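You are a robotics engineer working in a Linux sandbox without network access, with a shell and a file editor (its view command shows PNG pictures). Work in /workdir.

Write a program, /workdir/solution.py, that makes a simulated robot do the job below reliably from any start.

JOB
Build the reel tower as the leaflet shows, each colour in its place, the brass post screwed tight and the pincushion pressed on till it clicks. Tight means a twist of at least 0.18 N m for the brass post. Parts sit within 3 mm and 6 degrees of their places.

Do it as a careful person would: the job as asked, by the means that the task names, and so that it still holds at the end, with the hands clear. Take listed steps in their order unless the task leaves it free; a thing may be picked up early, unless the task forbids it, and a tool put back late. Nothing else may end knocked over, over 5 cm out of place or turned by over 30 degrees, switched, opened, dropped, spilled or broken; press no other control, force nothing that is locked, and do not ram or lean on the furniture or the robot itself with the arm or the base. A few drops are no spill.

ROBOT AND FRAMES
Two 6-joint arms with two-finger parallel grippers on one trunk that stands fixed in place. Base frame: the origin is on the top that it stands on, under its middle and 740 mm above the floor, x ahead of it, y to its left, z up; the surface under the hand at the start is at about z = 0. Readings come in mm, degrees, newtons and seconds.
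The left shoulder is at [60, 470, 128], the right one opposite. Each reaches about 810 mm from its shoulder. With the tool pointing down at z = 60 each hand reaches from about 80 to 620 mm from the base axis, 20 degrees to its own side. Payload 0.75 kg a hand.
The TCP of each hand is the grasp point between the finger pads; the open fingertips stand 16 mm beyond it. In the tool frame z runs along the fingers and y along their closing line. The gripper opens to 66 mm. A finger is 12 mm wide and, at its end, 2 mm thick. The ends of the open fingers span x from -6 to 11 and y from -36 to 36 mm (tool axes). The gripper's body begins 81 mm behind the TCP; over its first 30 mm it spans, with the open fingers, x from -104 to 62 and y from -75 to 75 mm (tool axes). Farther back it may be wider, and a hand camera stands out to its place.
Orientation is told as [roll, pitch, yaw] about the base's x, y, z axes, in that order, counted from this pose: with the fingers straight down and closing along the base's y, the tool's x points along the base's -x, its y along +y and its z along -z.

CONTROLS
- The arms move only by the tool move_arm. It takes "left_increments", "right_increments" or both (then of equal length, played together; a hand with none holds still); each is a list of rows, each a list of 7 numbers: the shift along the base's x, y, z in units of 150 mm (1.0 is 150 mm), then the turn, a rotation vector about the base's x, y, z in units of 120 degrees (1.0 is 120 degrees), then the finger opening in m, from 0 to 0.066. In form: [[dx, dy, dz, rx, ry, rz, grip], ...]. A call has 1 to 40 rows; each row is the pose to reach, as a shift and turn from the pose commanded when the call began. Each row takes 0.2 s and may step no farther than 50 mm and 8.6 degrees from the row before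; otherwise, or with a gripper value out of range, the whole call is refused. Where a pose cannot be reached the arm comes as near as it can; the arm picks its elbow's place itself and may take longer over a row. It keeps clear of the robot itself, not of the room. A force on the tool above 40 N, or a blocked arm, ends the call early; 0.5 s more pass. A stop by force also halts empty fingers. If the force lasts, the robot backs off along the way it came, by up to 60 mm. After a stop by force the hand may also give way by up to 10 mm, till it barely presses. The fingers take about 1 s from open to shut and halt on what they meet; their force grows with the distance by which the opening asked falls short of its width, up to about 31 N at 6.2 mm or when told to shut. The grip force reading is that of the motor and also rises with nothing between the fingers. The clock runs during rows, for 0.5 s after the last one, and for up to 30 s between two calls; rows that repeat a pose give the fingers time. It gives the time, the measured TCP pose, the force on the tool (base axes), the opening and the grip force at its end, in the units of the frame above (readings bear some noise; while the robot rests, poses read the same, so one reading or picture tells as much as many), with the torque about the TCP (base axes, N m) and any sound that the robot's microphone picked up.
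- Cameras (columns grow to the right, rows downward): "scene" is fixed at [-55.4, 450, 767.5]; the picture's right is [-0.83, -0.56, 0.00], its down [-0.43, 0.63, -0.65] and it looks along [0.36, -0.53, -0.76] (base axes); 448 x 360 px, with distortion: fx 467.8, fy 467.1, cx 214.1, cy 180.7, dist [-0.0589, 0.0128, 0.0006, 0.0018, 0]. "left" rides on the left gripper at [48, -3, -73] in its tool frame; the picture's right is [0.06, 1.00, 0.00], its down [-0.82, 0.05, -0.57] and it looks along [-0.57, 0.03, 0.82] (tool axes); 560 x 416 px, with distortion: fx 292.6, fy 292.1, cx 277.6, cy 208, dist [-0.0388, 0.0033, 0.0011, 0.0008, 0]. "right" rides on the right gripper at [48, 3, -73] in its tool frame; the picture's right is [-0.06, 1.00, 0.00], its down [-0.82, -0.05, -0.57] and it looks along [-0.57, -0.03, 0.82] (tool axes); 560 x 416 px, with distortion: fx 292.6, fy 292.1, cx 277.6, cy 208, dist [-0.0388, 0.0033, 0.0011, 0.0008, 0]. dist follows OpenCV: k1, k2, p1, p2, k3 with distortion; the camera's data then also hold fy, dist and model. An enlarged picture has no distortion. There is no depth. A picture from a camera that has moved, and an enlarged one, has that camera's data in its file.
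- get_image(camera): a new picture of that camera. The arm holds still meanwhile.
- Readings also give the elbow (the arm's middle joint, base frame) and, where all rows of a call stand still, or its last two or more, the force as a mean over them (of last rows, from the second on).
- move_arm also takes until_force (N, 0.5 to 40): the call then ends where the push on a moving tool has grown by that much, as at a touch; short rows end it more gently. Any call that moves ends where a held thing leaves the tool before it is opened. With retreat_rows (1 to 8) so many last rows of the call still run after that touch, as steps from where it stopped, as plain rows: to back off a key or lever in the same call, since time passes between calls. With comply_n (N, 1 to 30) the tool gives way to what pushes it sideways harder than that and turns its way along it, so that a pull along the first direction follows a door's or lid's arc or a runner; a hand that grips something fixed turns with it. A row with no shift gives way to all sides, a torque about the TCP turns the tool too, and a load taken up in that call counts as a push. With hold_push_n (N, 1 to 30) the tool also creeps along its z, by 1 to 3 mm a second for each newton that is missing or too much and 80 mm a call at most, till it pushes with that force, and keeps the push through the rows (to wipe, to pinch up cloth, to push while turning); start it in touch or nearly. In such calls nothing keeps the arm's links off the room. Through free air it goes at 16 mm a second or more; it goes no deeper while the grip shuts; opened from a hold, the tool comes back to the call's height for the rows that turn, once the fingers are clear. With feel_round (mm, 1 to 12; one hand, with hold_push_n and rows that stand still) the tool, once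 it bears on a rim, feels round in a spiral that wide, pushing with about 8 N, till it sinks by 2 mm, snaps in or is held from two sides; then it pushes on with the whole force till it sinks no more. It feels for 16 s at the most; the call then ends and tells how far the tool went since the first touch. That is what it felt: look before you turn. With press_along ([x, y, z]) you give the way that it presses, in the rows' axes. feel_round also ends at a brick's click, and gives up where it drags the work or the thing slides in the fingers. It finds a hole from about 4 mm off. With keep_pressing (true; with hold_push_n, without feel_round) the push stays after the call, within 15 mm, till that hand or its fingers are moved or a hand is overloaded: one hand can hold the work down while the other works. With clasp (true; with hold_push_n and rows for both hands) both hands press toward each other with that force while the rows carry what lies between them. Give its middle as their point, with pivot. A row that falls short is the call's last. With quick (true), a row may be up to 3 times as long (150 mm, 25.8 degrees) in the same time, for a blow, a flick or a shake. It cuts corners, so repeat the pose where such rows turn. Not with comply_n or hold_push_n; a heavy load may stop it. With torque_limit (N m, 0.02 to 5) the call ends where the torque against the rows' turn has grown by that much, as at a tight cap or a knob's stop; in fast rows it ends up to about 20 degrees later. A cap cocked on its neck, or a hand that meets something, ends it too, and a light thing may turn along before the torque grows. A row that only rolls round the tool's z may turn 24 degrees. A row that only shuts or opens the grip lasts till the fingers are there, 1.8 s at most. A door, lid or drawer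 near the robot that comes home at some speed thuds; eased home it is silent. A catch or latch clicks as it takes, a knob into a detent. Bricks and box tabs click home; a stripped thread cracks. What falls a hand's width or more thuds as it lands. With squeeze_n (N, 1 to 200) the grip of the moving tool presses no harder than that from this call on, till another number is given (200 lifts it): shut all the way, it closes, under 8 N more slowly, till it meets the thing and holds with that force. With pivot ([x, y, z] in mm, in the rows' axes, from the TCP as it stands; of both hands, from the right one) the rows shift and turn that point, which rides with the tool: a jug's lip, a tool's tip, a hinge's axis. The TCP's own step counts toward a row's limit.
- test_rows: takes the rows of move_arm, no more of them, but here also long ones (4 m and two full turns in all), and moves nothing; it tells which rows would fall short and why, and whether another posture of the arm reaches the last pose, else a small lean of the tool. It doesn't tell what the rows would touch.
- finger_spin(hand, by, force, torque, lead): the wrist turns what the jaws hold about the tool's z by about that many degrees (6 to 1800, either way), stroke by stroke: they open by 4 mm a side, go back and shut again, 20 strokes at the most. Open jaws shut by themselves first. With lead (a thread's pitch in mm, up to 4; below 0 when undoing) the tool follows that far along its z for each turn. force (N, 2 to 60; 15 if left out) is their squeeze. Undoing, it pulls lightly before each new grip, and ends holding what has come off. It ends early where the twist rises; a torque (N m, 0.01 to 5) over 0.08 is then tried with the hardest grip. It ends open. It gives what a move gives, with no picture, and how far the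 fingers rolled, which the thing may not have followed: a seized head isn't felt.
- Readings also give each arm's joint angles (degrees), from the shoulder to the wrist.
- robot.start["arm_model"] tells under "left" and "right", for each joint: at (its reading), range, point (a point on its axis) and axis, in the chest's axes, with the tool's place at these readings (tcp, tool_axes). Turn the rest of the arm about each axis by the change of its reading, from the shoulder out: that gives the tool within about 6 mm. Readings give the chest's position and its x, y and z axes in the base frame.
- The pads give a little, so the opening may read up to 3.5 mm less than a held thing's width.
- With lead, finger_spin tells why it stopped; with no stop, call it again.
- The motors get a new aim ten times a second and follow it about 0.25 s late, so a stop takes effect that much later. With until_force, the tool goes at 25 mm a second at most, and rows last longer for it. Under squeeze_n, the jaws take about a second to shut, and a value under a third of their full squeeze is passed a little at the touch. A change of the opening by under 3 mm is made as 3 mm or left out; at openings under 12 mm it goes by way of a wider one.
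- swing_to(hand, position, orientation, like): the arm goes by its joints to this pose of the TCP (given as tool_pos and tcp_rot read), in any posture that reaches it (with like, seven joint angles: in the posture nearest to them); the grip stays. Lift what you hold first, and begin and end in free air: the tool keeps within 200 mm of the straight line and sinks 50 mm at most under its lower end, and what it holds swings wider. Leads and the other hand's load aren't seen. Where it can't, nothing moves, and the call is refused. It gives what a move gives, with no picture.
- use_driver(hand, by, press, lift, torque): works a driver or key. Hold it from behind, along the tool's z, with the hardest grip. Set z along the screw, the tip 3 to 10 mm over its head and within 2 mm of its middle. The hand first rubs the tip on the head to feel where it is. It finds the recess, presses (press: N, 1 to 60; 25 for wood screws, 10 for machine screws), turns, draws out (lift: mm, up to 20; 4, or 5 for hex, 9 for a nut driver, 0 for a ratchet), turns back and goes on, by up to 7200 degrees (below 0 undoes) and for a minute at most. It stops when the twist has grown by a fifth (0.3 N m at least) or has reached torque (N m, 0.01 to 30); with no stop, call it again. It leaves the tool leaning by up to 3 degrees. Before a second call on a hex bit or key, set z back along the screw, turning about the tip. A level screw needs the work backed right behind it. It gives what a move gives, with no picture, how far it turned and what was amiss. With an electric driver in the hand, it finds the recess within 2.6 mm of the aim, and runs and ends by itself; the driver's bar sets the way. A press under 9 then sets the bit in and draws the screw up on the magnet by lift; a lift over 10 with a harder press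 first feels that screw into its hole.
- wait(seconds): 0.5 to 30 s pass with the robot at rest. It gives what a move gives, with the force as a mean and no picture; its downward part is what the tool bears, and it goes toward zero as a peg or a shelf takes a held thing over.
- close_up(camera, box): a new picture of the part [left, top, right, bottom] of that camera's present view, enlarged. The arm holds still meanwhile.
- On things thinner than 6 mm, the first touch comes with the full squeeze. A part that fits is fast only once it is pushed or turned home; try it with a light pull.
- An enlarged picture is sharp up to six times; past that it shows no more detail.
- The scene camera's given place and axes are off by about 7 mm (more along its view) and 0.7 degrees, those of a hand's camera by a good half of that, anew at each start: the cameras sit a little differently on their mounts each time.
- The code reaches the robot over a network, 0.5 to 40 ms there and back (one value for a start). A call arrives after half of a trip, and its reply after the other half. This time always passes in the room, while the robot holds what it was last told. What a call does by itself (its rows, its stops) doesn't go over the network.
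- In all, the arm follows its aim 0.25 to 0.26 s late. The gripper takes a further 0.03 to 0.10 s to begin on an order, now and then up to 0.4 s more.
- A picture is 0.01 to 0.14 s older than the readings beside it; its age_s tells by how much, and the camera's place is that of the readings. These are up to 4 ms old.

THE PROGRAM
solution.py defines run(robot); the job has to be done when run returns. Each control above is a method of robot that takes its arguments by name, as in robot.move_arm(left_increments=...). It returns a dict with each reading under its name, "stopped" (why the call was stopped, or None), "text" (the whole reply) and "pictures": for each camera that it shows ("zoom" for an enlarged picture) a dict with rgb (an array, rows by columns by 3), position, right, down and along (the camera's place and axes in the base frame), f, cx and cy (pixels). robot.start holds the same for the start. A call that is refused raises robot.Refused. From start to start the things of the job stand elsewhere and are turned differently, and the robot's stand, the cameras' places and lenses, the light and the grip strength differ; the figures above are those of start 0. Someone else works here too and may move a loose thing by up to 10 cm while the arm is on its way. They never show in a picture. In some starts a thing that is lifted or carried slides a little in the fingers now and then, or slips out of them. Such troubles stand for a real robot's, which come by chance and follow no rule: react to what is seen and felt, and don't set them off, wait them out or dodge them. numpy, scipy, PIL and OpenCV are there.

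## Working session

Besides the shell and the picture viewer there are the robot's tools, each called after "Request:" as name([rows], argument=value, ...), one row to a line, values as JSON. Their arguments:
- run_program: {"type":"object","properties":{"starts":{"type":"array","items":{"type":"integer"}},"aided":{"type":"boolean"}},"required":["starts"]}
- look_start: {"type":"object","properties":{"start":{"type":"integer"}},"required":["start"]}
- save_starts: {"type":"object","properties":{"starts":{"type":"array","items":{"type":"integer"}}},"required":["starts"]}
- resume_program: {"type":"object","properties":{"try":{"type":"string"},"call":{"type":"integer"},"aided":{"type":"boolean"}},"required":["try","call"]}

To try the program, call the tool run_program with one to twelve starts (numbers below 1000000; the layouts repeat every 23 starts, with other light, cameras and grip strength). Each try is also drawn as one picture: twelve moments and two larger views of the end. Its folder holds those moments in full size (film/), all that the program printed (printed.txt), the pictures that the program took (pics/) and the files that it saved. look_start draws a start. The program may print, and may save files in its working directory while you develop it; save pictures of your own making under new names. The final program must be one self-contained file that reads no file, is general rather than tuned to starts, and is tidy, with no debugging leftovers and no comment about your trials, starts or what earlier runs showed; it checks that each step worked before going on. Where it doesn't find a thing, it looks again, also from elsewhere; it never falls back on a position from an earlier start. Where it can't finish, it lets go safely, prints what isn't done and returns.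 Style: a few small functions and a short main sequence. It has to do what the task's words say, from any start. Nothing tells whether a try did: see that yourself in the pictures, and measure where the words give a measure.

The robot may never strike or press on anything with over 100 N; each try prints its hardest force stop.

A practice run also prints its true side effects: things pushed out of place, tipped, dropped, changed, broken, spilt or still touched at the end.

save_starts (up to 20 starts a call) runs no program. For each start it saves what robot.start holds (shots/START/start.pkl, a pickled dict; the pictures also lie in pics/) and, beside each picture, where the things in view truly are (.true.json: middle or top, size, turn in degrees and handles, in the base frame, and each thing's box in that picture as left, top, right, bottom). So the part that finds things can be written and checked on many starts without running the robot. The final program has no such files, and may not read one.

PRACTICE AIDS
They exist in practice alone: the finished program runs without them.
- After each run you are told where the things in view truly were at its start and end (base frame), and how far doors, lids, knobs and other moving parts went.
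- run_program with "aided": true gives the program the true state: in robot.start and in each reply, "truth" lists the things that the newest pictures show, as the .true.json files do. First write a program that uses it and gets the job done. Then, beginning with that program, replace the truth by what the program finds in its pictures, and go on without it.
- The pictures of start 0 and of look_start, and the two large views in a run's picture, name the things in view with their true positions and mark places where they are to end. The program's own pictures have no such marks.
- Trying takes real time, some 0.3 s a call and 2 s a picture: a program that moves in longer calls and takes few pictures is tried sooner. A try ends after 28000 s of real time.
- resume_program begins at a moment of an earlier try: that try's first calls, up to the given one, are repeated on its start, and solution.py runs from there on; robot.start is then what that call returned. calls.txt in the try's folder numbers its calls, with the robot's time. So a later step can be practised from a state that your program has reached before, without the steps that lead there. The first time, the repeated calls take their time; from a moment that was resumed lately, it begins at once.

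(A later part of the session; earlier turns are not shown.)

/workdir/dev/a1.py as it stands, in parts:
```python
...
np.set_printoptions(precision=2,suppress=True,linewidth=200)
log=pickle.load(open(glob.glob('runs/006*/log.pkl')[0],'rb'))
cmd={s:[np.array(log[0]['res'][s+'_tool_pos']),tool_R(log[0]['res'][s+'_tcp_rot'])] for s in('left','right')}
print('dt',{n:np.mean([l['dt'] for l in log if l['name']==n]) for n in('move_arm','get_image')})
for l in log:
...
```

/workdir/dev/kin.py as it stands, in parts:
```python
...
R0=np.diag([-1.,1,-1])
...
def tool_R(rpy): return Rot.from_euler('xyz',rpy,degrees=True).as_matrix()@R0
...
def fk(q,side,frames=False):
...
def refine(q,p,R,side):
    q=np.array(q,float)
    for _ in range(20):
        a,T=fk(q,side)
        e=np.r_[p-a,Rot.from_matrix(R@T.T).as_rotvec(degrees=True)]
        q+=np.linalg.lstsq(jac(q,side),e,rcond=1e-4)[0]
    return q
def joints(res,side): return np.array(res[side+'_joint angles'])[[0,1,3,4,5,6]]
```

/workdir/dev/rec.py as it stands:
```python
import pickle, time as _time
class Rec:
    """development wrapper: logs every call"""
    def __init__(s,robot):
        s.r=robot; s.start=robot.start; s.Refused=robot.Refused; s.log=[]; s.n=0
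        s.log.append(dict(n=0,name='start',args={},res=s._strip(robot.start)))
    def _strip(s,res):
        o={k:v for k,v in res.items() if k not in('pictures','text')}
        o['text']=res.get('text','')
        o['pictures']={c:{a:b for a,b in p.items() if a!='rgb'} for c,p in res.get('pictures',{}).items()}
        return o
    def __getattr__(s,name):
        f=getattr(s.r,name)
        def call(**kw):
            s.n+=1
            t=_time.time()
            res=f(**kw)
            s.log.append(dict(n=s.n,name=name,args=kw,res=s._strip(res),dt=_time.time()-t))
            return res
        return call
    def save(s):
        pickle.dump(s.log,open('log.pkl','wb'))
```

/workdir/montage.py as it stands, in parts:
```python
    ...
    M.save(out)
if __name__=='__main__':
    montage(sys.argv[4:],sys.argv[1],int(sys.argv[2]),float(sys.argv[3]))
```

```bash
cd /workdir; cat > dev/util.py <<'E'
import json,glob,pickle,numpy as np,cv2
from PIL import Image
np.set_printoptions(precision=2,suppress=True,linewidth=200)
def rundir(n): return sorted(glob.glob(f'/workdir/runs/{n}*'))[0]
def load(run,n,cam='*'):
    d=run if '/' in run else rundir(run)
    f=sorted(glob.glob(f'{d}/pics/{n:03d}_{cam}.png'))[0]
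    p=json.load(open(f[:-4]+'.json'))
    p={k:(np.array(v) if isinstance(v,list) else v) for k,v in p.items()}
    p['rgb']=np.array(Image.open(f).convert('RGB'))
    return p
def rectify(pic,z,x0,x1,y0,y1,s):
    # top view, x up, y left
    xs=np.arange(x1,x0,-1/s);ys=np.arange(y1,y0,-1/s)
    X,Y=np.meshgrid(xs,ys,indexing='ij')
    P=np.stack([X,Y,np.full_like(X,z)],-1)-pic['position']
    d=P@pic['along'];a=P@pic['right']/d;b=P@pic['down']/d
    if 'dist' in pic:
        k1,k2,p1,p2,k3=pic['dist'];r=a*a+b*b;g=1+k1*r+k2*r*r
        a,b=a*g+2*p1*a*b+p2*(r+2*a*a),b*g+p1*(r+2*b*b)+2*p2*a*b
    u=pic['cx']+pic['f']*a;v=pic['cy']+pic.get('fy',pic['f'])*b
    return cv2.remap(pic['rgb'],u.astype('f4'),v.astype('f4'),cv2.INTER_CUBIC)
E
python3 - <<'E'
import sys; sys.path.insert(0,'dev')
from util import *
a=rectify(load('005',22),33,200,400,-220,-20,4)
b=rectify(load('005',13),33,200,400,-220,-20,4)
im=np.hstack([a,b]).copy()
for k in range(0,1600,40):
    cv2.line(im,(k,395),(k,405),(255,0,0));
for k in range(0,800,40):
    cv2.line(im,(395,k),(405,k),(255,0,0));cv2.line(im,(1195,k),(1205,k),(255,0,0))
Image.fromarray(im).save('pics/m1.png')
E
```

```text
(no output)
```

View /workdir/pics/m1.png

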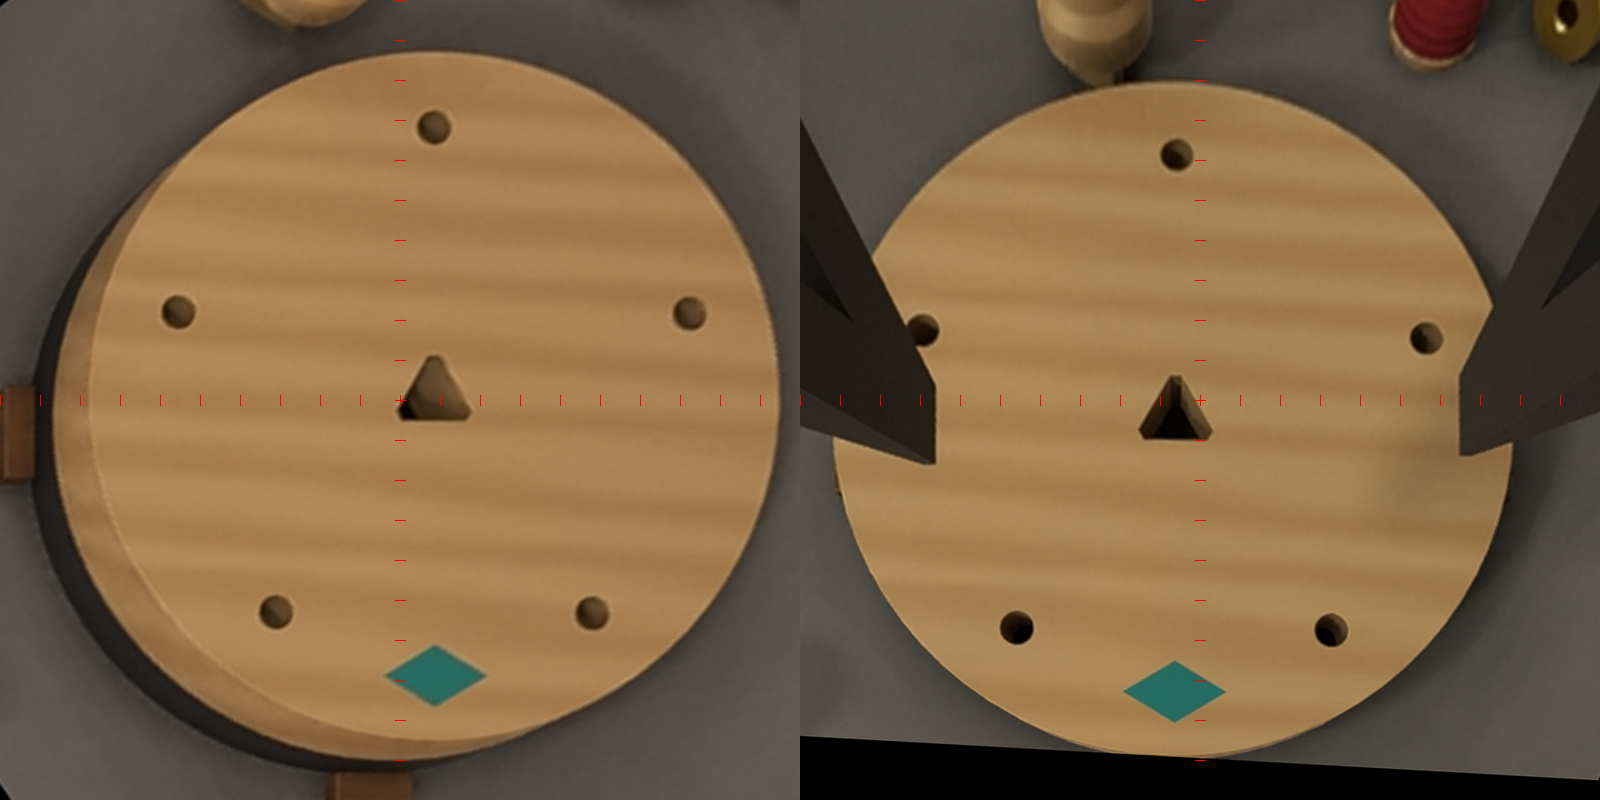

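```bash
cd /workdir; cat > dev/fit0.py <<'E'
import numpy as np,cv2
from scipy.spatial.transform import Rotation as Rot
from scipy.ndimage import map_coordinates,gaussian_filter1d
def rv(v): return Rot.from_rotvec(np.radians(v)).as_matrix()
class View:
    def __init__(s,pic):
        s.rgb=pic['rgb'].astype('f4');s.t=np.array(pic['position'],float)
        u,_,vt=np.linalg.svd(np.column_stack([pic['right'],pic['down'],pic['along']]));s.R=u@vt
        s.f=np.array([pic['f'],pic.get('fy',pic['f'])]);s.c=np.array([pic['cx'],pic['cy']]);s.dist=np.array(pic.get('dist',np.zeros(5)),float)
    def project(s,P):
        Q=(P-s.t)@s.R;a,b=Q[...,0]/Q[...,2],Q[...,1]/Q[...,2]
        k1,k2,p1,p2,_=s.dist;r=a*a+b*b;g=1+k1*r+k2*r*r
        return np.stack([a*g+2*p1*a*b+p2*(r+2*a*a),b*g+p1*(r+2*b*b)+2*p2*a*b],-1)*s.f+s.c
    def sample(s,uv):
        m=uv.reshape(-1,uv.shape[-2],2).astype('f4')
        return cv2.remap(s.rgb,m[...,0],m[...,1],cv2.INTER_CUBIC,borderMode=cv2.BORDER_REPLICATE).reshape(uv.shape[:-1]+(3,))
    def inside(s,uv,m=2): return (uv[...,0]>m)&(uv[...,1]>m)&(uv[...,0]<s.rgb.shape[1]-1-m)&(uv[...,1]<s.rgb.shape[0]-1-m)
def circle(c,r,n):
    a=np.arange(n)*2*np.pi/n;d=np.stack([np.cos(a),np.sin(a),0*a],1)
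    return np.array(c)+r*d,np.cross([0,0,1],d)
def poly(pts,n):
    P=[];T=[]
    for a,b in zip(pts,np.roll(pts,-1,0)):
        for k in np.linspace(.2,.8,n): P.append(a+(b-a)*k);T.append((b-a)/np.linalg.norm(b-a))
    return np.array(P),np.array(T)
def edges(v,P,T,reach):
    uv=v.project(P);t=v.project(P+.1*T)-uv;t/=np.linalg.norm(t,axis=1,keepdims=True);n=t[:,::-1]*[1,-1]
    o=np.arange(-reach-2,reach+2.01,.5)
    prof=v.sample(uv[:,None]+n[:,None]*o[None,:,None])
    g=np.linalg.norm(gaussian_filter1d(prof,1.3,axis=1,order=1),axis=2)*2
    w=g*np.exp(-.5*(o/reach)**2);w[:,:3]=0;w[:,-3:]=0
    k=w.argmax(1).clip(1,len(o)-2);i=np.arange(len(k))
    a,b,c=g[i,k-1],g[i,k],g[i,k+1]
    d=o[k]+.5*np.clip((a-c)/(2*(a-2*b+c)-1e-9),-1,1)
    ok=v.inside(uv,reach)&(b>4)&(b>=a)&(b>=c)
    return uv+n*d[:,None],n,ok,prof
E
cat > dev/a2.py <<'E'
import sys; sys.path.insert(0,'dev')
from util import *; from fit0 import *; import kin
from scipy.optimize import least_squares
def model(g):
    Rr,rh,hr,dx,dl,dw=g
    parts=[circle([0,0,0],Rr,120)]+[circle([rh*np.cos(a),rh*np.sin(a),0],hr,16) for a in np.arange(5)*2*np.pi/5]+[poly(np.array([[dx+dl,0,0],[dx,dw,0],[dx-dl,0,0],[dx,-dw,0]]),8)]
    return np.vstack([p[0] for p in parts]),np.vstack([p[1] for p in parts])
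G=np.array([85,66.5,4.2,-69,8,13])
def coarse(pic):
    im=rectify(pic,33,150,450,-270,30,1).astype('f4')
    wood=np.clip((im[...,0]-im[...,2])/(im.sum(2)+30)*3,0,.5)*2-.5
    wood[im.sum(2)<150]=0
    yy,xx=np.mgrid[-100:101,-100:101];r=np.hypot(xx,yy)
    t=((r<85)&(r>70))*1.-((r>=85)&(r<100))*.85
    s=cv2.matchTemplate(wood,t.astype('f4'),cv2.TM_CCORR);i,j=np.unravel_index(s.argmax(),s.shape)
    return np.array([450-100-i,30-100-j,33.])
def fitbase(pic,free=False):
    v=View(pic);x=np.r_[coarse(pic),0,0,0];g=G.copy()
    for reach in [14,10,6,4,3,2,2]:
        P,T=model(g);R=rv(x[3:]);e,n,ok,prof=edges(v,P@R.T+x[:3],T@R.T,reach)
        ok&=prof.sum(2).max(1)>200
        dark=prof.sum(2).min(1)<130; ok[:120]&=~dark[:120]
        if reach>6: ok[120:200]=False
        def res(y):
            P=model(y[6:] if free and reach<3 else G)[0]
            return np.r_[(((v.project(P@rv(y[3:6]).T+y[:3])-e)*n).sum(1))[ok],y[3:6]/10,(y[6:]-G)/10]
        s=least_squares(res,np.r_[x,g],loss='cauchy',f_scale=reach/6);x=s.x[:6];g=s.x[6:]
    return x,g,np.median(abs(s.fun)),(abs(s.fun)<.5).sum()
if __name__=='__main__':
    log=pickle.load(open(rundir('006')+'/log.pkl','rb'))
    out=[]
    for k,l in enumerate(log):
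        if l['name']=='get_image':
            pic=load('006',l['n']);x,g,m,n=fitbase(pic,True);out.append((l['n'],x,g))
            print(l['n'],l['args']['camera'][0],x,round(m,2),n,g if l['n']>125 or l['n']<8 else '')
E
python3 dev/a2.py
```

```text
2 r [ 294.25 -111.98   34.31    1.02    1.47    0.33] 0.05 184 [ 85.09  66.31   3.92 -69.2    7.56  12.66]
4 r [ 296.85 -113.14   33.95    1.14    1.24   -0.14] 0.07 143 [ 85.1   66.38   4.05 -69.     8.    13.  ]Traceback (most recent call last):
  File "/workdir/dev/a2.py", line 34, in <module>
    pic=load('006',l['n']);x,g,m,n=fitbase(pic,True);out.append((l['n'],x,g))
  File "/workdir/dev/util.py", line 7, in load
    f=sorted(glob.glob(f'{d}/pics/{n:03d}_{cam}.png'))[0]
      ~~~~~~~~~~~~~~~~~~~~~~~~~~~~~~~~~~~~~~~~~~~~~~~~^^^
IndexError: list index out of range
```

```bash
cd /workdir; ls runs/006*/pics | head -14 | tr '\n' ' '; ls runs/006*/pics/*.png | wc -l;  ls runs/006*/pics | tail -8 | tr '\n' ' '; head -8 runs/006*/calls.txt
```

```text
000_left.json 000_left.png 000_right.json 000_right.png 000_scene.json 000_scene.png 002_right.json 002_right.png 004_right.json 004_right.png 007_right.json 007_right.png 009_right.json 009_right.png 86
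176_left.json 176_left.png 178_left.json 178_left.png 180_left.json 180_left.png 183_left.json 183_left.png 1 1.4 s move_arm
2 1.4 s get_image
3 2.7 s move_arm
4 2.8 s get_image
5 5.3 s wait
6 5.4 s get_image
7 6.1 s move_arm
8 6.2 s get_image
```

```bash
cd /workdir; cat >> dev/util.py <<'E'
def loadlog(run):
    d=run if '/' in run else rundir(run)
    log=pickle.load(open(d+'/log.pkl','rb'))
    fs=[f for f in sorted(glob.glob(d+'/pics/*.png'),key=lambda f:int(f.split('/')[-1].split('_')[0])) if not f.split('/')[-1].startswith('000')]
    k=0;state=log[0]['res']
    for l in log[1:]:
        if 'right_tool_pos' in l['res']: state=l['res']
        l['state']=state
        if l['name'] in('get_image','close_up'):
            l['file']=fs[k];k+=1
    return log
def picof(l):
    p=dict(list(l['res']['pictures'].values())[0]);p['rgb']=np.array(Image.open(l['file']).convert('RGB'));return p
E
python3 - <<'E'
import sys; sys.path.insert(0,'dev')
from a2 import *
log=loadlog('006');out=[]
print(log[2]['res'].keys())
for l in log:
    if l['name']=='get_image':
        pic=picof(l);x,g,m,n=fitbase(pic,l['n']>125);side=l['args']['camera']
        v=View(pic)
        # true camera pose if the base is at (300,-120,33), unturned
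        Rb=rv(x[3:]);Rc=Rb.T@v.R;tc=Rb.T@(v.t-x[:3])+[300,-120,33]
        out.append((l['n'],side,kin.joints(l['state'],side),v.R,v.t,Rc,tc))
        if l['n']<130 and l['n']%4: continue
        print(l['n'],side[0],kin.joints(l['state'],side),x,round(m,2),n,g if l['n']>125 else '')
pickle.dump(out,open('dev/cal006.pkl','wb'))
E
```

```text
dict_keys(['stopped', 'taken', 'text', 'pictures'])
4 r [57.3 11.4 90.4  0.  77.4 57.2] [ 296.87 -113.14   34.05    1.19    1.28   -0.11] 0.12 122 
8 r [57.2 11.6 90.6  0.  77.3 57. ] [ 296.94 -113.5    34.26    1.15    1.29   -0.11] 0.11 132 
12 r [56.6 12.  90.6  0.  77.3 56.5] [ 297.15 -113.36   34.29    1.18    1.29   -0.17] 0.11 125 
16 r [56.3 12.4 90.1  0.1 77.3 56.1] [ 297.   -113.43   34.31    1.21    1.22   -0.16] 0.1 122 
20 r [56.3 12.4 90.   0.1 77.3 56.1] [ 297.05 -113.39   34.34    1.15    1.2    -0.2 ] 0.09 119 
24 r [56.7 12.4 90.4  0.1 77.2 56.6] [ 296.98 -113.52   34.24    1.21    1.23   -0.19] 0.1 124 
28 r [57.2 12.4 90.8  0.1 77.2 57.1] [ 297.1  -113.56   34.11    1.21    1.34   -0.24] 0.09 132 
32 r [57.7 12.3 91.3  0.1 77.  57.6] [ 296.71 -113.39   33.86    1.08    1.21   -0.2 ] 0.11 124 
36 r [58.1 11.9 92.   0.1 76.8 58. ] [ 296.93 -113.59   33.96    1.1     1.18   -0.23] 0.11 129 
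40 r [58.1 11.8 92.   0.1 76.8 57.9] [ 296.94 -113.53   33.94    1.09    1.23   -0.28] 0.09 131 
44 r [57.6 11.8 91.6  0.1 76.8 57.5] [ 296.82 -113.79   33.94    1.18    1.26   -0.24] 0.11 126 
48 r [57.4 11.8 91.2  0.1 76.9 57.3] [ 296.88 -113.52   33.96    1.2     1.38   -0.21] 0.09 134 
52 r [57.5 12.3 90.3  0.1 77.1 57.4] [ 297.19 -113.27   34.13    1.19    1.36   -0.17] 0.1 127 
56 r [57.7 13.  89.3  0.1 77.4 57.7] [ 297.03 -113.41   33.96    1.14    1.33   -0.16] 0.1 130 
60 r [57.8 13.  89.2  0.1 77.4 57.7] [ 297.01 -113.43   33.98    1.16    1.35   -0.16] 0.11 142 
64 r [57.6 13.  90.1  0.1 77.3 57.4] [ 296.98 -113.46   33.97    1.15    1.3    -0.22] 0.1 139 
68 r [57.2 12.6 90.9  0.1 77.1 57.1] [ 296.93 -113.68   34.08    1.23    1.32   -0.21] 0.11 130 
72 r [56.9 12.  91.8  0.1 76.9 56.8] [ 297.15 -113.59   33.89    1.22    1.34   -0.24] 0.09 127 
76 r [56.6 11.2 92.6  0.1 76.7 56.4] [ 297.29 -113.66   34.29    1.23    1.26   -0.21] 0.1 127 
80 r [56.6 11.2 92.7  0.1 76.6 56.4] [ 297.17 -113.6    34.27    1.21    1.29   -0.25] 0.11 128 
84 r [56.8 11.2 91.9  0.1 76.8 56.7] [ 297.09 -113.56   34.33    1.28    1.3    -0.18] 0.12 122 
88 r [56.9 11.3 91.3  0.1 77.2 56.8] [ 297.09 -113.3    34.3     1.18    1.29   -0.23] 0.11 127 
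92 r [56.9 11.3 90.6  0.1 77.8 56.8] [ 296.86 -113.21   34.15    1.16    1.29   -0.14] 0.1 130 
96 r [57.  11.4 90.   0.1 78.6 56.9] [ 296.68 -113.23   34.36    1.13    1.29   -0.14] 0.11 139 
100 r [57.  11.4 90.   0.1 78.4 56.9] [ 296.71 -113.16   34.06    1.19    1.27   -0.13] 0.1 131 
104 r [57.  11.4 90.3  0.1 77.6 56.9] [ 296.75 -113.31   34.04    1.2     1.31   -0.1 ] 0.11 127 
108 r [57.  11.6 90.8  0.1 76.8 56.9] [ 297.05 -113.61   34.22    1.23    1.3    -0.15] 0.12 134 
112 r [57.1 11.6 91.4  0.1 76.1 56.9] [ 297.18 -113.5    34.02    1.26    1.29   -0.2 ] 0.11 129 
116 r [57.1 11.8 92.   0.1 75.4 56.9] [ 297.31 -113.53   34.03    1.19    1.33   -0.25] 0.12 127 
120 r [57.1 11.8 92.   0.1 75.7 56.9] [ 297.14 -113.54   34.09    1.21    1.32   -0.24] 0.11 126 
124 r [57.1 11.8 91.8  0.1 76.4 56.9] [ 296.95 -113.37   34.16    1.26    1.32   -0.19] 0.09 121 
128 r [ 57.6  11.8  81.1  -0.9  88.7 117.6] [ 295.42 -114.08   34.62    1.74    1.64    0.15] 0.05 147 [ 85.06  66.31   4.01 -69.22   7.61  12.71]
130 r [57.6 11.7 81.  -0.5 88.5 87.5] [ 295.6  -113.19   34.37    1.32    1.56    0.17] 0.05 153 [ 85.05  66.33   3.99 -69.2    7.8   12.69]
132 r [57.1 11.4 81.   0.7 88.1 26.9] [ 294.87 -111.49   34.79    1.07    1.01    0.16] 0.06 167 [ 85.08  66.27   3.96 -69.22   7.58  12.77]
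134 r [57.  11.4 81.   1.  88.6 -2.7] [ 293.9  -111.37   35.      1.18    0.64    0.18] 0.06 191 [ 85.05  66.29   3.94 -69.26   7.69  12.63]
136 r [ 56.8  11.4  80.1   1.2  89.8 -32.8] [ 292.99 -111.38   35.21    1.46    0.53    0.22] 0.05 196 [ 85.03  66.3    3.96 -69.26   7.61  12.71]
138 r [ 56.8  11.5  79.8   1.2  90.2 -62.8] [ 291.88 -112.36   34.78    1.78    0.46    0.17] 0.05 184 [ 85.06  66.31   3.98 -69.25   7.7   12.41]
140 r [ 56.8  11.9  79.3   0.7  91.  -92.7] [ 291.96 -112.78   35.27    2.26    0.55    0.23] 0.05 166 [ 85.03  66.3    3.97 -69.26   7.65  12.71]
142 r [  57.1   12.    79.     0.1   91.2 -112.3] [ 292.09 -113.53   35.      2.36    0.76    0.3 ] 0.05 174 [ 85.03  66.31   3.98 -69.29   7.65  12.49]
144 r [ 57.5  25.6  60.8  -0.2 113.8  -2.9] [ 293.24 -111.34   33.31    1.5     1.04    0.55] 0.05 205 [ 85.04  66.31   3.93 -69.24   7.61  12.76]
146 r [ 47.6  14.2  79.7  20.1  92.1 -12.3] [ 296.59 -109.83   37.47    1.56    0.27   -0.13] 0.05 178 [ 85.04  66.29   3.99 -69.27   7.61  12.69]
148 r [ 66.1  11.8  81.8 -18.3  88.7   6.4] [ 292.9  -113.81   32.06    0.77    1.01    0.19] 0.06 167 [ 85.07  66.28   3.97 -69.24   7.63  12.7 ]
150 r [56.4  2.  94.1  1.8 70.1 -4.1] [ 294.33 -111.35   36.08    1.25    0.53   -0.13] 0.06 121 [ 85.12  66.35   3.99 -69.     8.    13.  ]
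152 r [ 47.   23.3  67.4  22.8 108.9  51.2] [ 296.86 -110.14   35.5     1.81    1.06    0.14] 0.05 192 [ 85.06  66.33   3.93 -69.22   7.55  12.65]
154 r [57.  11.8 80.4  0.6 88.5 56.8] [ 295.89 -112.04   34.34    1.1     1.38    0.15] 0.06 158 [ 85.11  66.37   3.98 -69.     8.    13.  ]
157 l [67.6 22.5 57.3 -2.1 80.9  7.5] [ 304.24 -115.67   27.8     1.45   -1.83   -2.5 ] 0.06 203 [ 85.25  66.22   3.65 -69.18   7.33  12.27]
159 l [67.6 26.7 64.7 -0.9 63.8  3.2] [ 304.64 -116.62   27.44    1.49   -2.06   -2.57] 0.06 180 [ 85.14  66.24   3.86 -69.25   7.51  12.42]
161 l [69.9 31.3 66.1 -2.8 48.   5.7] [ 306.1  -118.21   28.49    1.67   -2.53   -2.38] 0.06 114 [ 85.17  66.3    3.95 -69.     8.    13.  ]
163 l [70.2 31.2 81.5 -8.4 24.7 11.6] [ 303.54 -119.25   28.01    1.71   -2.82   -2.45] 0.08 122 [ 85.15  66.32   3.96 -69.     8.    13.  ]
165 l [ 73.5  31.8  78.6 -12.6  26.   17.2] [ 305.04 -120.09   29.99    1.78   -2.86   -2.19] 0.09 102 [ 85.17  66.29   3.96 -69.     8.    13.  ]
167 l [73.4 29.5 67.8 -8.3 40.4 12.1] [ 309.05 -120.01   30.16    2.21   -2.85   -1.88] 0.04 61 [ 85.29  66.13   4.   -69.     8.    13.  ]
```

```bash
cd /workdir; cat > dev/a3.py <<'E'
import sys; sys.path.insert(0,'dev')
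from util import *; from fit0 import *; import kin
from scipy.optimize import least_squares
D=[d for d in pickle.load(open('dev/cal006.pkl','rb')) if d[1]=='right' and (d[0]>125 or d[0]%16==4)]
side='right'
def mount(side):
    s=1 if side=='right' else -1
    return None
log=loadlog('006')
st={l['n']:l['state'] for l in log[1:]}
Ms=[];Q=[]
for n,s,q,R,t,Rc,tc in D:
    p=np.array(st[n][s+'_tool_pos']);T=kin.tool_R(st[n][s+'_tcp_rot'])
    Ms.append(np.r_[T.T@(t-p),(T.T@R).ravel()]);
Ms=np.array(Ms);print(Ms.mean(0).round(4).tolist(),Ms.std(0))
m=Ms.mean(0);mt=m[:3];u,_,vt=np.linalg.svd(m[3:].reshape(3,3));mR=u@vt
for n,s,q,R,t,Rc,tc in D:
    T=R@mR.T;p=t-T@mt;Q.append(kin.refine(q,p,T,s))
def grav(q):
    p,T,ax,pt=kin.fk(q,side,True)
    ms=[(0.8,(pt[1]+pt[2])/2,1),(0.7,(pt[2]+pt[3])/2,2),(0.9,p-110*T[:,2]-10*T[:,0],5)]
    return np.array([sum(m*9.81e-3*np.cross(c-pt[j],[0,0,-1])@ax[j] for m,c,last in ms if j<=last) for j in range(6)])
Gs=[grav(q) for q in Q]
def res(x,usec):
    o=[]
    for (n,s,_,R,t,Rc,tc),q,g in zip(D,Q,Gs):
        p,T=kin.fk(q+x[:6]+usec*x[12:18]*g,s)
        Rm=T@rv(x[9:12])@mR;tm=p+T@(mt+x[6:9])
        # where the base would be seen
        Rb=Rm@Rc.T;pb=tm+Rb@(np.array([300,-120,33])-tc)
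        o.append(np.r_[(pb-[300,-120,33]-x[18:21])/.2,(Rot.from_matrix(Rb).as_rotvec(degrees=True)-[0,0,x[21]])/.08])
    return np.r_[np.ravel(o),x[:6]/2,x[6:9]/3,x[9:12]/.4,x[12:18]/1,x[18:21]/.3,x[21]/.1]
for usec in(0,1):
    s=least_squares(res,np.zeros(22),args=(usec,))
    print(usec,s.x[:6],s.x[6:12],s.x[12:18],s.x[18:]);r=s.fun[:len(D)*6].reshape(-1,6)*[.2,.2,.2,.08,.08,.08];print(r.std(0))
    print('sd',np.sqrt(np.diag(np.linalg.inv(s.jac.T@s.jac))))
print(np.c_[r,Gs])
E
python3 dev/a3.py
```

```text
[47.8634, 2.5741, -72.396, -0.0601, -0.8166, -0.5741, 0.9982, -0.0492, -0.0345, -0.0, -0.5751, 0.8181] [0.38 0.32 0.16 0.   0.   0.   0.   0.   0.   0.   0.   0.  ]
0 [ 0.41  0.6  -0.39 -1.84  0.71  0.61] [ 2.62 -3.2  -0.39 -0.57 -0.26  0.07] [ 0.  0. -0.  0.  0.  0.] [-0.28 -0.32 -0.02 -0.05]
[0.2  0.16 0.32 0.07 0.05 0.03]
sd [0.04 0.05 0.08 0.02 0.06 0.39 0.1  0.36 0.21 0.02 0.02 0.39 1.   1.   1.   1.   1.   1.   0.27 0.25 0.27 0.06]
1 [ 0.41  0.41 -1.81 -1.84  0.65  0.61] [ 2.61 -3.22 -0.59 -0.56 -0.26  0.07] [ 0.    0.04  0.39 -0.05 -0.34 -0.37] [-0.19 -0.19 -0.19 -0.04]
[0.2  0.14 0.27 0.08 0.06 0.03]
sd [0.04 0.17 0.38 0.02 0.08 0.39 0.1  0.36 0.43 0.02 0.02 0.39 1.   0.02 0.1  0.1  0.16 0.89 0.28 0.28 0.29 0.07]
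[[ 0.03  0.18 -0.39  0.04 -0.02  0.03  0.    5.96  3.66  0.07  0.06  0.  ]
 [-0.03 -0.07 -0.3  -0.03 -0.06 -0.04  0.    6.05  3.65  0.07  0.05  0.  ]
 [-0.05  0.07 -0.08 -0.02 -0.14 -0.03  0.    5.96  3.61  0.07  0.04 -0.  ]
 [ 0.21  0.18 -0.24  0.04  0.05 -0.01  0.    6.04  3.64  0.07  0.05  0.  ]
 [-0.15 -0.13 -0.21  0.08  0.01 -0.02  0.    6.03  3.62  0.07  0.04 -0.  ]
 [ 0.08 -0.13 -0.07  0.13  0.02  0.    0.    5.92  3.63  0.07  0.05  0.  ]
 [-0.06  0.06 -0.39  0.03 -0.02 -0.    0.    5.96  3.66  0.07  0.05  0.  ]
 [ 0.13  0.05 -0.42  0.04  0.05 -0.05  0.    5.98  3.63  0.07  0.06  0.  ]
 [-0.21  0.01 -0.12  0.03 -0.03 -0.01  0.    5.97  3.62  0.07  0.05 -0.  ]
 [-0.09  0.11  0.4   0.05 -0.07  0.01  0.    5.96  3.61  0.09 -0.06 -0.  ]
 [-0.13 -0.    0.13 -0.08 -0.03  0.03  0.    6.    3.66  0.1  -0.01 -0.  ]
 [ 0.03 -0.03  0.13 -0.1   0.01 -0.01  0.    6.05  3.75  0.03  0.07  0.  ]
 [-0.01 -0.15  0.24 -0.1  -0.06  0.01  0.    6.05  3.75 -0.02  0.07  0.  ]
 [ 0.04 -0.02  0.32 -0.07  0.04  0.02  0.    6.03  3.73 -0.06  0.06  0.  ]
 [-0.41 -0.36 -0.13 -0.06  0.02 -0.03  0.    6.01  3.7  -0.1   0.02  0.  ]
 [-0.07  0.18  0.42  0.13 -0.    0.02  0.    5.99  3.64 -0.1  -0.03  0.  ]
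 [ 0.01  0.08  0.28  0.09  0.04  0.09  0.    5.97  3.61 -0.08 -0.07  0.  ]
 [-0.1  -0.04  0.    0.09  0.12  0.04  0.    7.07  3.48 -0.   -0.19  0.  ]
 [ 0.49 -0.13 -0.22 -0.04 -0.01 -0.08  0.    6.25  3.68 -0.29  0.    0.03]
 [ 0.16 -0.15  0.46 -0.11 -0.09 -0.02  0.    6.07  3.73  0.26  0.05 -0.03]
 [-0.44  0.28  0.1   0.06 -0.01 -0.    0.    5.29  3.93 -0.03  0.28  0.  ]
 [ 0.13 -0.12  0.16  0.07  0.05  0.01  0.    6.87  3.47 -0.24 -0.2   0.  ]
 [ 0.37  0.06 -0.18 -0.12  0.06 -0.01  0.    6.07  3.71  0.07  0.04 -0.  ]]
```

```bash
cd /workdir
cat > dev/exp2.py <<'E'
MOUNT={'right':(np.array([48,3,-73.]),np.array([-.574,-.0345,.818])),'left':(np.array([48,-3,-73.]),np.array([-.574,.0345,.818]))}
class Arm:
    def __init__(s,robot,side):
        s.robot=robot;s.side=side;s.g=0.066
        s.p=np.array(robot.start[side+'_tool_pos']).round();s.R=R0.copy()
        s.r=robot.swing_to(hand=side,position=s.p.tolist(),orientation=[0,0,0]);s.q=refine(joints(s.r,side),s.p,s.R,side)
        s.rec=[]
    def goq(s,q,step=8,still=0):
        n=max(1,int(np.ceil(np.abs((q-s.q)*[1.8,1.8,1.8,1.8,1.8,1.5]).max()/step)))
        while True:
            P=[fk(s.q+(q-s.q)*k/n,s.side) for k in range(n+1)]
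            if all(np.linalg.norm(a[0]-b[0])<45 and Rot.from_matrix(a[1]@b[1].T).magnitude()<np.radians(8) for a,b in zip(P,P[1:])): break
            n+=1
        P=P[1:]+P[-1:]*still
        while P:
            rows=[[*((p-s.p)/150),*(Rot.from_matrix(R@s.R.T).as_rotvec(degrees=True)/120),s.g] for p,R in P[:18]]
            s.r=s.robot.move_arm(**{s.side+'_increments':rows});s.p,s.R=P[:18][-1];P=P[18:]
        qr=refine(q,np.array(s.r[s.side+'_tool_pos']),tool_R(s.r[s.side+'_tcp_rot']),s.side)
        s.robot.log[-1]['q']=(s.side,s.q.copy(),q.copy(),qr);s.q=q.copy()
        if s.r['stopped']: print('STOP',s.r['text'])
def run(robot):
    robot=Rec(robot);rng=np.random.default_rng(1)
    arms={k:Arm(robot,k) for k in('left','right')}
    for k,a in arms.items(): a.goq(np.array([0,-20,80,0,110,0.]))
    B=np.array([300,-90,33.])
    for side,a in arms.items():
        sg=1 if side=='right' else -1;n=0
        while n<16:
            q=np.array([rng.uniform(0,80),rng.uniform(-30,45),rng.uniform(40,120),rng.uniform(-50,50),rng.uniform(20,115),rng.uniform(-150,150)])
            p,T=fk(q,side);c=p+T@MOUNT[side][0];d=T.T@(B-c);dist=np.linalg.norm(d);d/=dist
            if not(190<p[2]<350 and 200<p[0]<420 and T[2,2]<-.5 and abs(p[1])<520 and (side=='right' or p[1]>-150)): continue
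            if abs(d[1])>.2 or not -5<np.degrees(np.arctan2(-d[0],d[2]))<22: continue
            if min(fk(a.q+(q-a.q)*k/10,side)[0][2] for k in range(11))<180 or max(fk(a.q+(q-a.q)*k/10,side)[0][0] for k in range(11))>450: continue
            n+=1
            a.goq(q)
            dq=rng.choice([-1,1],6)*rng.uniform(2,3,6)
            a.goq(q+dq);a.goq(q)
            robot.get_image(camera=side)
            if n%4==0:
                for k in range(4):
                    a.goq(a.q-np.sign(dq)*.1*(k+1))
                a.goq(a.q,still=4)
        a.goq(np.array([0,-20,80,0,110,0.]))
    robot.save()
E
cat dev/rec.py dev/kin.py dev/exp2.py > solution.py
```

```text
(no output)
```

Request:
run_program(starts=[0,1,2,3])

```text
start 0: the program ran to its end; ended at 270 s after 192 calls; force stops 0; side effects: none; picture: runs/007_start0/film.png
truly, at the start (base frame, mm): reel peg middle [255.0, 200.0, 40.0], turned -90.0 degrees; silk reel middle [428.0, -194.0, 31.0], turned -130.0 degrees; reel peg middle [255.0, 152.0, 40.0], turned -90.0 degrees; silk reel middle [136.0, -147.0, 13.0], turned -88.0 degrees; reel peg middle [255.0, 104.0, 40.0], turned -90.0 degrees; silk reel middle [483.0, -383.0, 31.0], turned 60.0 degrees; reel peg middle [255.0, 56.0, 40.0], turned -90.0 degrees; silk reel middle [189.0, 34.0, 31.0], turned 8.0 degrees; reel peg middle [310.0, 200.0, 40.0], turned -90.0 degrees; silk reel middle [190.0, -312.0, 31.0], turned -91.0 degrees; reel peg middle [310.0, 152.0, 40.0], turned -90.0 degrees; silk reel middle [356.0, -478.0, 31.0], turned 115.0 degrees; reel peg middle [310.0, 104.0, 40.0], turned -90.0 degrees; silk reel middle [253.0, -505.0, 31.0], turned -154.0 degrees; reel peg middle [310.0, 56.0, 40.0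], turned -90.0 degrees; silk reel middle [427.0, -338.0, 31.0], turned -175.0 degrees
truly, at the end (base frame, mm): reel peg middle [255.0, 200.0, 40.0], turned -90.0 degrees; silk reel middle [428.0, -194.0, 31.0], turned -130.0 degrees; reel peg middle [255.0, 152.0, 40.0], turned -90.0 degrees; silk reel middle [136.0, -147.0, 13.0], turned -88.0 degrees; reel peg middle [255.0, 104.0, 40.0], turned -90.0 degrees; silk reel middle [483.0, -383.0, 31.0], turned 60.0 degrees; reel peg middle [255.0, 56.0, 40.0], turned -90.0 degrees; silk reel middle [189.0, 34.0, 31.0], turned 8.0 degrees; reel peg middle [310.0, 200.0, 40.0], turned -90.0 degrees; silk reel middle [190.0, -312.0, 31.0], turned -91.0 degrees; reel peg middle [310.0, 152.0, 40.0], turned -90.0 degrees; silk reel middle [356.0, -478.0, 31.0], turned 115.0 degrees; reel peg middle [310.0, 104.0, 40.0], turned -90.0 degrees; silk reel middle [253.0, -505.0, 31.0], turned -154.0 degrees; reel peg middle [310.0, 56.0, 40.0], turned -90.0 degrees; silk reel middle [427.0, -338.0, 31.0], turned -175.0 degrees

start 1: the program ran to its end; ended at 262 s after 192 calls; force stops 0; side effects: none; picture: runs/007_start1/film.png
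truly, at the start (base frame, mm): reel peg middle [255.0, 300.0, 40.0], turned -90.0 degrees; silk reel middle [495.0, -46.0, 31.0], turned -34.0 degrees; reel peg middle [255.0, 252.0, 40.0], turned -90.0 degrees; silk reel middle [275.0, -458.0, 13.0], turned -177.0 degrees; reel peg middle [255.0, 204.0, 40.0], turned -90.0 degrees; silk reel middle [450.0, -296.0, 31.0], turned 123.0 degrees; reel peg middle [255.0, 156.0, 40.0], turned -90.0 degrees; silk reel middle [240.0, 122.0, 31.0], turned 64.0 degrees; reel peg middle [310.0, 300.0, 40.0], turned -90.0 degrees; silk reel middle [192.0, -406.0, 31.0], turned 66.0 degrees; reel peg middle [310.0, 252.0, 40.0], turned -90.0 degrees; silk reel middle [315.0, -286.0, 31.0], turned -90.0 degrees; reel peg middle [310.0, 204.0, 40.0], turned -90.0 degrees; silk reel middle [243.0, -276.0, 31.0], turned -23.0 degrees; reel peg middle [310.0, 156.0, 40.0], turned -90.0 degrees; silk reel middle [299.0, 100.0, 31.0], turned -38.0 degrees
truly, at the end (base frame, mm): reel peg middle [255.0, 300.0, 40.0], turned -90.0 degrees; silk reel middle [495.0, -46.0, 31.0], turned -34.0 degrees; reel peg middle [255.0, 252.0, 40.0], turned -90.0 degrees; silk reel middle [275.0, -458.0, 13.0], turned -177.0 degrees; reel peg middle [255.0, 204.0, 40.0], turned -90.0 degrees; silk reel middle [450.0, -296.0, 31.0], turned 123.0 degrees; reel peg middle [255.0, 156.0, 40.0], turned -90.0 degrees; silk reel middle [240.0, 122.0, 31.0], turned 64.0 degrees; reel peg middle [310.0, 300.0, 40.0], turned -90.0 degrees; silk reel middle [192.0, -406.0, 31.0], turned 66.0 degrees; reel peg middle [310.0, 252.0, 40.0], turned -90.0 degrees; silk reel middle [315.0, -286.0, 31.0], turned -90.0 degrees; reel peg middle [310.0, 204.0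, 40.0], turned -90.0 degrees; silk reel middle [243.0, -276.0, 31.0], turned -23.0 degrees; reel peg middle [310.0, 156.0, 40.0], turned -90.0 degrees; silk reel middle [299.0, 100.0, 31.0], turned -38.0 degrees

start 2: the program ran to its end; ended at 267 s after 192 calls; force stops 0; side effects: none; picture: runs/007_start2/film.png
truly, at the start (base frame, mm): reel peg middle [255.0, 200.0, 40.0], turned -90.0 degrees; silk reel middle [285.0, -3.0, 31.0], turned 35.0 degrees; reel peg middle [255.0, 152.0, 40.0], turned -90.0 degrees; reel peg middle [255.0, 104.0, 40.0], turned -90.0 degrees; silk reel middle [385.0, -482.0, 31.0], turned -14.0 degrees; reel peg middle [255.0, 56.0, 40.0], turned -90.0 degrees; reel peg middle [310.0, 200.0, 40.0], turned -90.0 degrees; silk reel middle [217.0, -438.0, 31.0], turned -172.0 degrees; reel peg middle [310.0, 152.0, 40.0], turned -90.0 degrees; silk reel middle [418.0, -390.0, 31.0], turned 55.0 degrees; reel peg middle [310.0, 104.0, 40.0], turned -90.0 degrees; silk reel middle [220.0, -502.0, 31.0], turned 28.0 degrees; reel peg middle [310.0, 56.0, 40.0], turned -90.0 degrees; silk reel middle [470.0, -282.0, 31.0], turned -18.0 degrees; tower column middle [417.0, -72.0, 67.0], turned -2.0 degrees; upper tier middle [311.0, 279.0, 14.0], turned 78.0 degrees
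truly, at the end (base frame, mm): reel peg middle [255.0, 200.0, 40.0], turned -90.0 degrees; silk reel middle [285.0, -3.0, 31.0], turned 35.0 degrees; reel peg middle [255.0, 152.0, 40.0], turned -90.0 degrees; silk reel middle [131.0, -243.0, 13.0], turned -83.0 degrees; reel peg middle [255.0, 104.0, 40.0], turned -90.0 degrees; silk reel middle [385.0, -482.0, 31.0], turned -14.0 degrees; reel peg middle [255.0, 56.0, 40.0], turned -90.0 degrees; silk reel middle [179.0, -73.0, 31.0], turned -30.0 degrees; reel peg middle [310.0, 200.0, 40.0], turned -90.0 degrees; silk reel middle [217.0, -438.0, 31.0], turned -172.0 degrees; reel peg middle [310.0, 152.0, 40.0], turned -90.0 degrees; silk reel middle [418.0, -390.0, 31.0], turned 55.0 degrees; reel peg middle [310.0, 104.0, 40.0], turned -90.0 degrees; silk reel middle [220.0, -502.0, 31.0], turned 28.0 degrees; reel peg middle [310.0, 56.0, 40.0], turned -90.0 degrees; silk reel middle [470.0, -282.0, 31.0], turned -18.0 degrees

start 3: the program ran to its end; ended at 265 s after 192 calls; force stops 0; side effects: none; picture: runs/007_start3/film.png
truly, at the start (base frame, mm): reel peg middle [255.0, 200.0, 40.0], turned -90.0 degrees; silk reel middle [283.0, -2.0, 31.0], turned 54.0 degrees; reel peg middle [255.0, 152.0, 40.0], turned -90.0 degrees; silk reel middle [271.0, -468.0, 31.0], turned -40.0 degrees; reel peg middle [255.0, 104.0, 40.0], turned -90.0 degrees; silk reel middle [321.0, -466.0, 31.0], turned 8.0 degrees; reel peg middle [255.0, 56.0, 40.0], turned -90.0 degrees; silk reel middle [183.0, -433.0, 31.0], turned 136.0 degrees; reel peg middle [310.0, 200.0, 40.0], turned -90.0 degrees; silk reel middle [197.0, -362.0, 31.0], turned 87.0 degrees; reel peg middle [310.0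, 152.0, 40.0], turned -90.0 degrees; silk reel middle [387.0, -479.0, 31.0], turned 6.0 degrees; reel peg middle [310.0, 104.0, 40.0], turned -90.0 degrees; silk reel middle [210.0, -238.0, 31.0], turned -74.0 degrees; reel peg middle [310.0, 56.0, 40.0], turned -90.0 degrees; silk reel middle [431.0, -71.0, 31.0], turned 143.0 degrees
truly, at the end (base frame, mm): reel peg middle [255.0, 200.0, 40.0], turned -90.0 degrees; silk reel middle [283.0, -2.0, 31.0], turned 54.0 degrees; reel peg middle [255.0, 152.0, 40.0], turned -90.0 degrees; silk reel middle [271.0, -468.0, 31.0], turned -40.0 degrees; reel peg middle [255.0, 104.0, 40.0], turned -90.0 degrees; silk reel middle [321.0, -466.0, 31.0], turned 8.0 degrees; reel peg middle [255.0, 56.0, 40.0], turned -90.0 degrees; silk reel middle [183.0, -433.0, 31.0], turned 136.0 degrees; reel peg middle [310.0, 200.0, 40.0], turned -90.0 degrees; silk reel middle [197.0, -362.0, 31.0], turned 87.0 degrees; reel peg middle [310.0, 152.0, 40.0], turned -90.0 degrees; silk reel middle [387.0, -479.0, 31.0], turned 6.0 degrees; reel peg middle [310.0, 104.0, 40.0], turned -90.0 degrees; silk reel middle [210.0, -238.0, 31.0], turned -74.0 degrees; reel peg middle [310.0, 56.0, 40.0], turned -90.0 degrees; silk reel middle [431.0, -71.0, 31.0], turned 143.0 degrees
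```

```bash
cd /workdir; ls runs
```

```text
002_start1
004_start0
005_start0
006_start0
007_start0
007_start1
007_start2
007_start3
```

```bash
cd /workdir; cat > dev/a4.py <<'E'
import sys; sys.path.insert(0,'dev')
from util import *; import kin
def grav(q,side):
    p,T,ax,pt=kin.fk(q,side,True)
    ms=[(0.8,(pt[1]+pt[2])/2,1),(0.7,(pt[2]+pt[3])/2,2),(0.9,p-110*T[:,2]-10*T[:,0],5)]
    return np.array([sum(m*9.81e-3*np.cross(c-pt[j],[0,0,-1])@ax[j] for m,c,last in ms if j<=last) for j in range(6)])
if __name__=='__main__':
  for s in range(4):
    log=loadlog(f'007_start{s}')
    print(s,'dt',{n:round(np.sum([l['dt'] for l in log[1:] if l['name']==n])) for n in('move_arm','get_image')})
    for side in('left','right'):
        L=[l['q'][1:] for l in log if 'q' in l and l['q'][0]==side]
        D=np.array([b-a for a,b,c in L]);E=np.array([c-b for a,b,c in L]);G=np.array([grav(b,side) for a,b,c in L])
        print(' ',side,end=' ')
        for j in range(6):
            m=(abs(D[:,j])>1.9)&(abs(D).max(1)<3.1)
            A=np.c_[np.ones(len(D)),-np.sign(D[:,j]),G[:,j]-G[:,j].mean(),-np.sign(D[:,j])*(G[:,j]-G[:,j].mean())]
            x=np.linalg.lstsq(A[m],E[m,j],rcond=1e-3)[0]
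            big=abs(D[:,j])>8
            print(f'| {x[0]:.2f} f{x[1]:.2f} g{x[2]:.2f} fg{x[3]:.2f} sd{np.std(E[m,j]-A[m]@x):.2f} big{np.mean((E[big,j]-A[big]@x)*np.sign(D[big,j])):.2f}/{np.std((E[big,j]-A[big]@x)*np.sign(D[big,j])):.2f}',end=' ')
        print()
        if s==1:
            for k in range(11,19): print('     ',D[k],E[k])
E
python3 dev/a4.py
```

```text
0 dt {'move_arm': 249, 'get_image': 33}
  left | -0.01 f0.10 g0.00 fg0.00 sd0.11 big-0.10/0.17 | 0.79 f0.61 g0.15 fg0.09 sd0.15 big0.02/0.14 | 0.39 f0.52 g0.03 fg-0.31 sd0.21 big0.09/0.21 | -0.07 f0.23 g0.60 fg0.00 sd0.13 big-0.04/0.13 | 0.09 f0.25 g0.03 fg0.03 sd0.18 big0.12/0.15 | 0.05 f0.19 g1.82 fg-1.84 sd0.16 big-0.11/0.18 
  right | 0.01 f0.11 g0.00 fg0.00 sd0.14 big-0.09/0.14 | 0.76 f0.68 g0.11 fg0.07 sd0.12 big0.02/0.14 | 0.51 f0.45 g-0.33 fg0.21 sd0.19 big-0.01/0.24 | -0.11 f0.23 g0.51 fg-0.05 sd0.13 big0.01/0.16 | 0.03 f0.31 g0.51 fg0.03 sd0.14 big0.22/0.21 | 0.01 f0.22 g2.83 fg1.72 sd0.18 big-0.03/0.22 
1 dt {'move_arm': 243, 'get_image': 33}
  left | -0.06 f0.04 g0.00 fg0.00 sd0.17 big-0.13/0.13 | 0.85 f0.69 g0.14 fg0.08 sd0.20 big0.06/0.12 | 0.37 f0.38 g0.02 fg0.30 sd0.32 big0.02/0.24 | -0.02 f0.23 g0.64 fg-0.01 sd0.15 big-0.04/0.18 | 0.08 f0.31 g0.41 fg0.23 sd0.23 big0.09/0.11 | -0.10 f0.24 g2.29 fg-1.66 sd0.23 big-0.08/0.25 
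      [ 2.29 -2.48 -2.25  2.93  2.32 -2.56] [-0.11  0.92  1.03 -0.36 -0.36  0.17]
      [-2.29  2.48  2.25 -2.93 -2.32  2.56] [ 0.16  0.1   0.37  0.02 -0.15 -0.55]
      [-0.1  0.1  0.1 -0.1 -0.1  0.1] [ 0.21  0.43  0.32 -0.09 -0.11 -0.7 ]
      [-0.2  0.2  0.2 -0.2 -0.2  0.2] [ 0.17  0.23  0.12 -0.07  0.03 -0.42]
      [-0.3  0.3  0.3 -0.3 -0.3  0.3] [ 0.18  0.12  0.27 -0.02  0.03 -0.41]
      [-0.4  0.4  0.4 -0.4 -0.4  0.4] [ 0.14  0.14 -0.05 -0.15  0.41 -0.27]
      [0. 0. 0. 0. 0. 0.] [ 0.11  0.14  0.01 -0.14  0.37 -0.33]
      [-11.09  -0.64   7.14  17.7    4.75 -32.23] [ 0.14  0.85  0.02 -0.53 -0.35 -0.05]
  right | 0.01 f0.06 g0.00 fg0.00 sd0.17 big-0.05/0.14 | 0.86 f0.67 g0.17 fg0.11 sd0.17 big-0.08/0.21 | 0.34 f0.45 g0.83 fg0.06 sd0.24 big-0.24/0.35 | -0.13 f0.19 g0.61 fg-0.29 sd0.17 big0.02/0.16 | 0.11 f0.32 g-0.30 fg0.36 sd0.18 big0.01/0.22 | 0.00 f0.21 g2.93 fg-2.60 sd0.25 big-0.06/0.22 
      [ 2.79  2.99  2.91  2.94 -2.8  -2.24] [-0.03  0.28 -0.08 -0.27  0.38  0.24]
      [-2.79 -2.99 -2.91 -2.94  2.8   2.24] [ 0.11  1.37  1.15  0.21 -0.22 -0.38]
      [-0.1 -0.1 -0.1 -0.1  0.1  0.1] [ 0.16  1.31  1.08  0.29 -0.31 -0.19]
      [-0.2 -0.2 -0.2 -0.2  0.2  0.2] [ 0.16  1.17  1.25  0.19 -0.33 -0.14]
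      [-0.3 -0.3 -0.3 -0.3  0.3  0.3] [ 0.27  1.15  1.17  0.13 -0.34 -0.22]
      [-0.4 -0.4 -0.4 -0.4  0.4  0.4] [ 0.12  1.11  1.2   0.17 -0.24 -0.16]
      [0. 0. 0. 0. 0. 0.] [ 0.09  1.11  1.06  0.15 -0.23 -0.12]
      [-41.85 -14.74  -0.58  43.93  34.76  91.02] [-0.02  0.67  0.67 -0.39 -0.33 -0.22]
2 dt {'move_arm': 248, 'get_image': 33}
  left | -0.02 f0.10 g0.00 fg0.00 sd0.14 big-0.07/0.15 | 0.78 f0.64 g0.19 fg0.10 sd0.21 big-0.04/0.20 | 0.32 f0.56 g1.02 fg-0.07 sd0.30 big0.13/0.36 | -0.07 f0.20 g0.53 fg0.05 sd0.09 big-0.01/0.17 | 0.17 f0.36 g-0.52 fg0.13 sd0.23 big0.07/0.23 | 0.03 f0.18 g2.35 fg0.91 sd0.18 big-0.15/0.20 
  right | 0.01 f0.10 g0.00 fg0.00 sd0.19 big-0.01/0.14 | 0.88 f0.69 g0.19 fg0.09 sd0.25 big-0.08/0.17 | 0.18 f0.25 g0.84 fg0.33 sd0.33 big-0.40/0.33 | -0.11 f0.28 g0.32 fg-0.12 sd0.17 big0.08/0.19 | 0.20 f0.24 g0.20 fg0.13 sd0.27 big-0.05/0.15 | 0.01 f0.20 g4.46 fg0.17 sd0.24 big-0.06/0.29 
3 dt {'move_arm': 244, 'get_image': 34}
  left | -0.05 f0.08 g0.00 fg0.00 sd0.23 big-0.11/0.20 | 0.81 f0.71 g0.17 fg0.10 sd0.23 big0.02/0.22 | 0.34 f0.47 g0.17 fg0.12 sd0.37 big0.08/0.29 | -0.06 f0.24 g0.59 fg-0.04 sd0.19 big0.01/0.14 | 0.20 f0.30 g0.33 fg0.10 sd0.25 big0.17/0.27 | -0.05 f0.23 g1.06 fg-0.94 sd0.27 big-0.10/0.22 
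  right | 0.02 f0.15 g0.00 fg0.00 sd0.28 big-0.01/0.13 | 0.82 f0.68 g0.16 fg0.11 sd0.17 big0.00/0.24 | 0.33 f0.44 g-0.34 fg0.10 sd0.25 big0.03/0.45 | -0.17 f0.19 g0.50 fg-0.03 sd0.16 big-0.08/0.15 | 0.20 f0.30 g0.53 fg0.27 sd0.21 big0.06/0.28 | 0.09 f0.20 g1.59 fg-1.39 sd0.34 big0.06/0.14 
```

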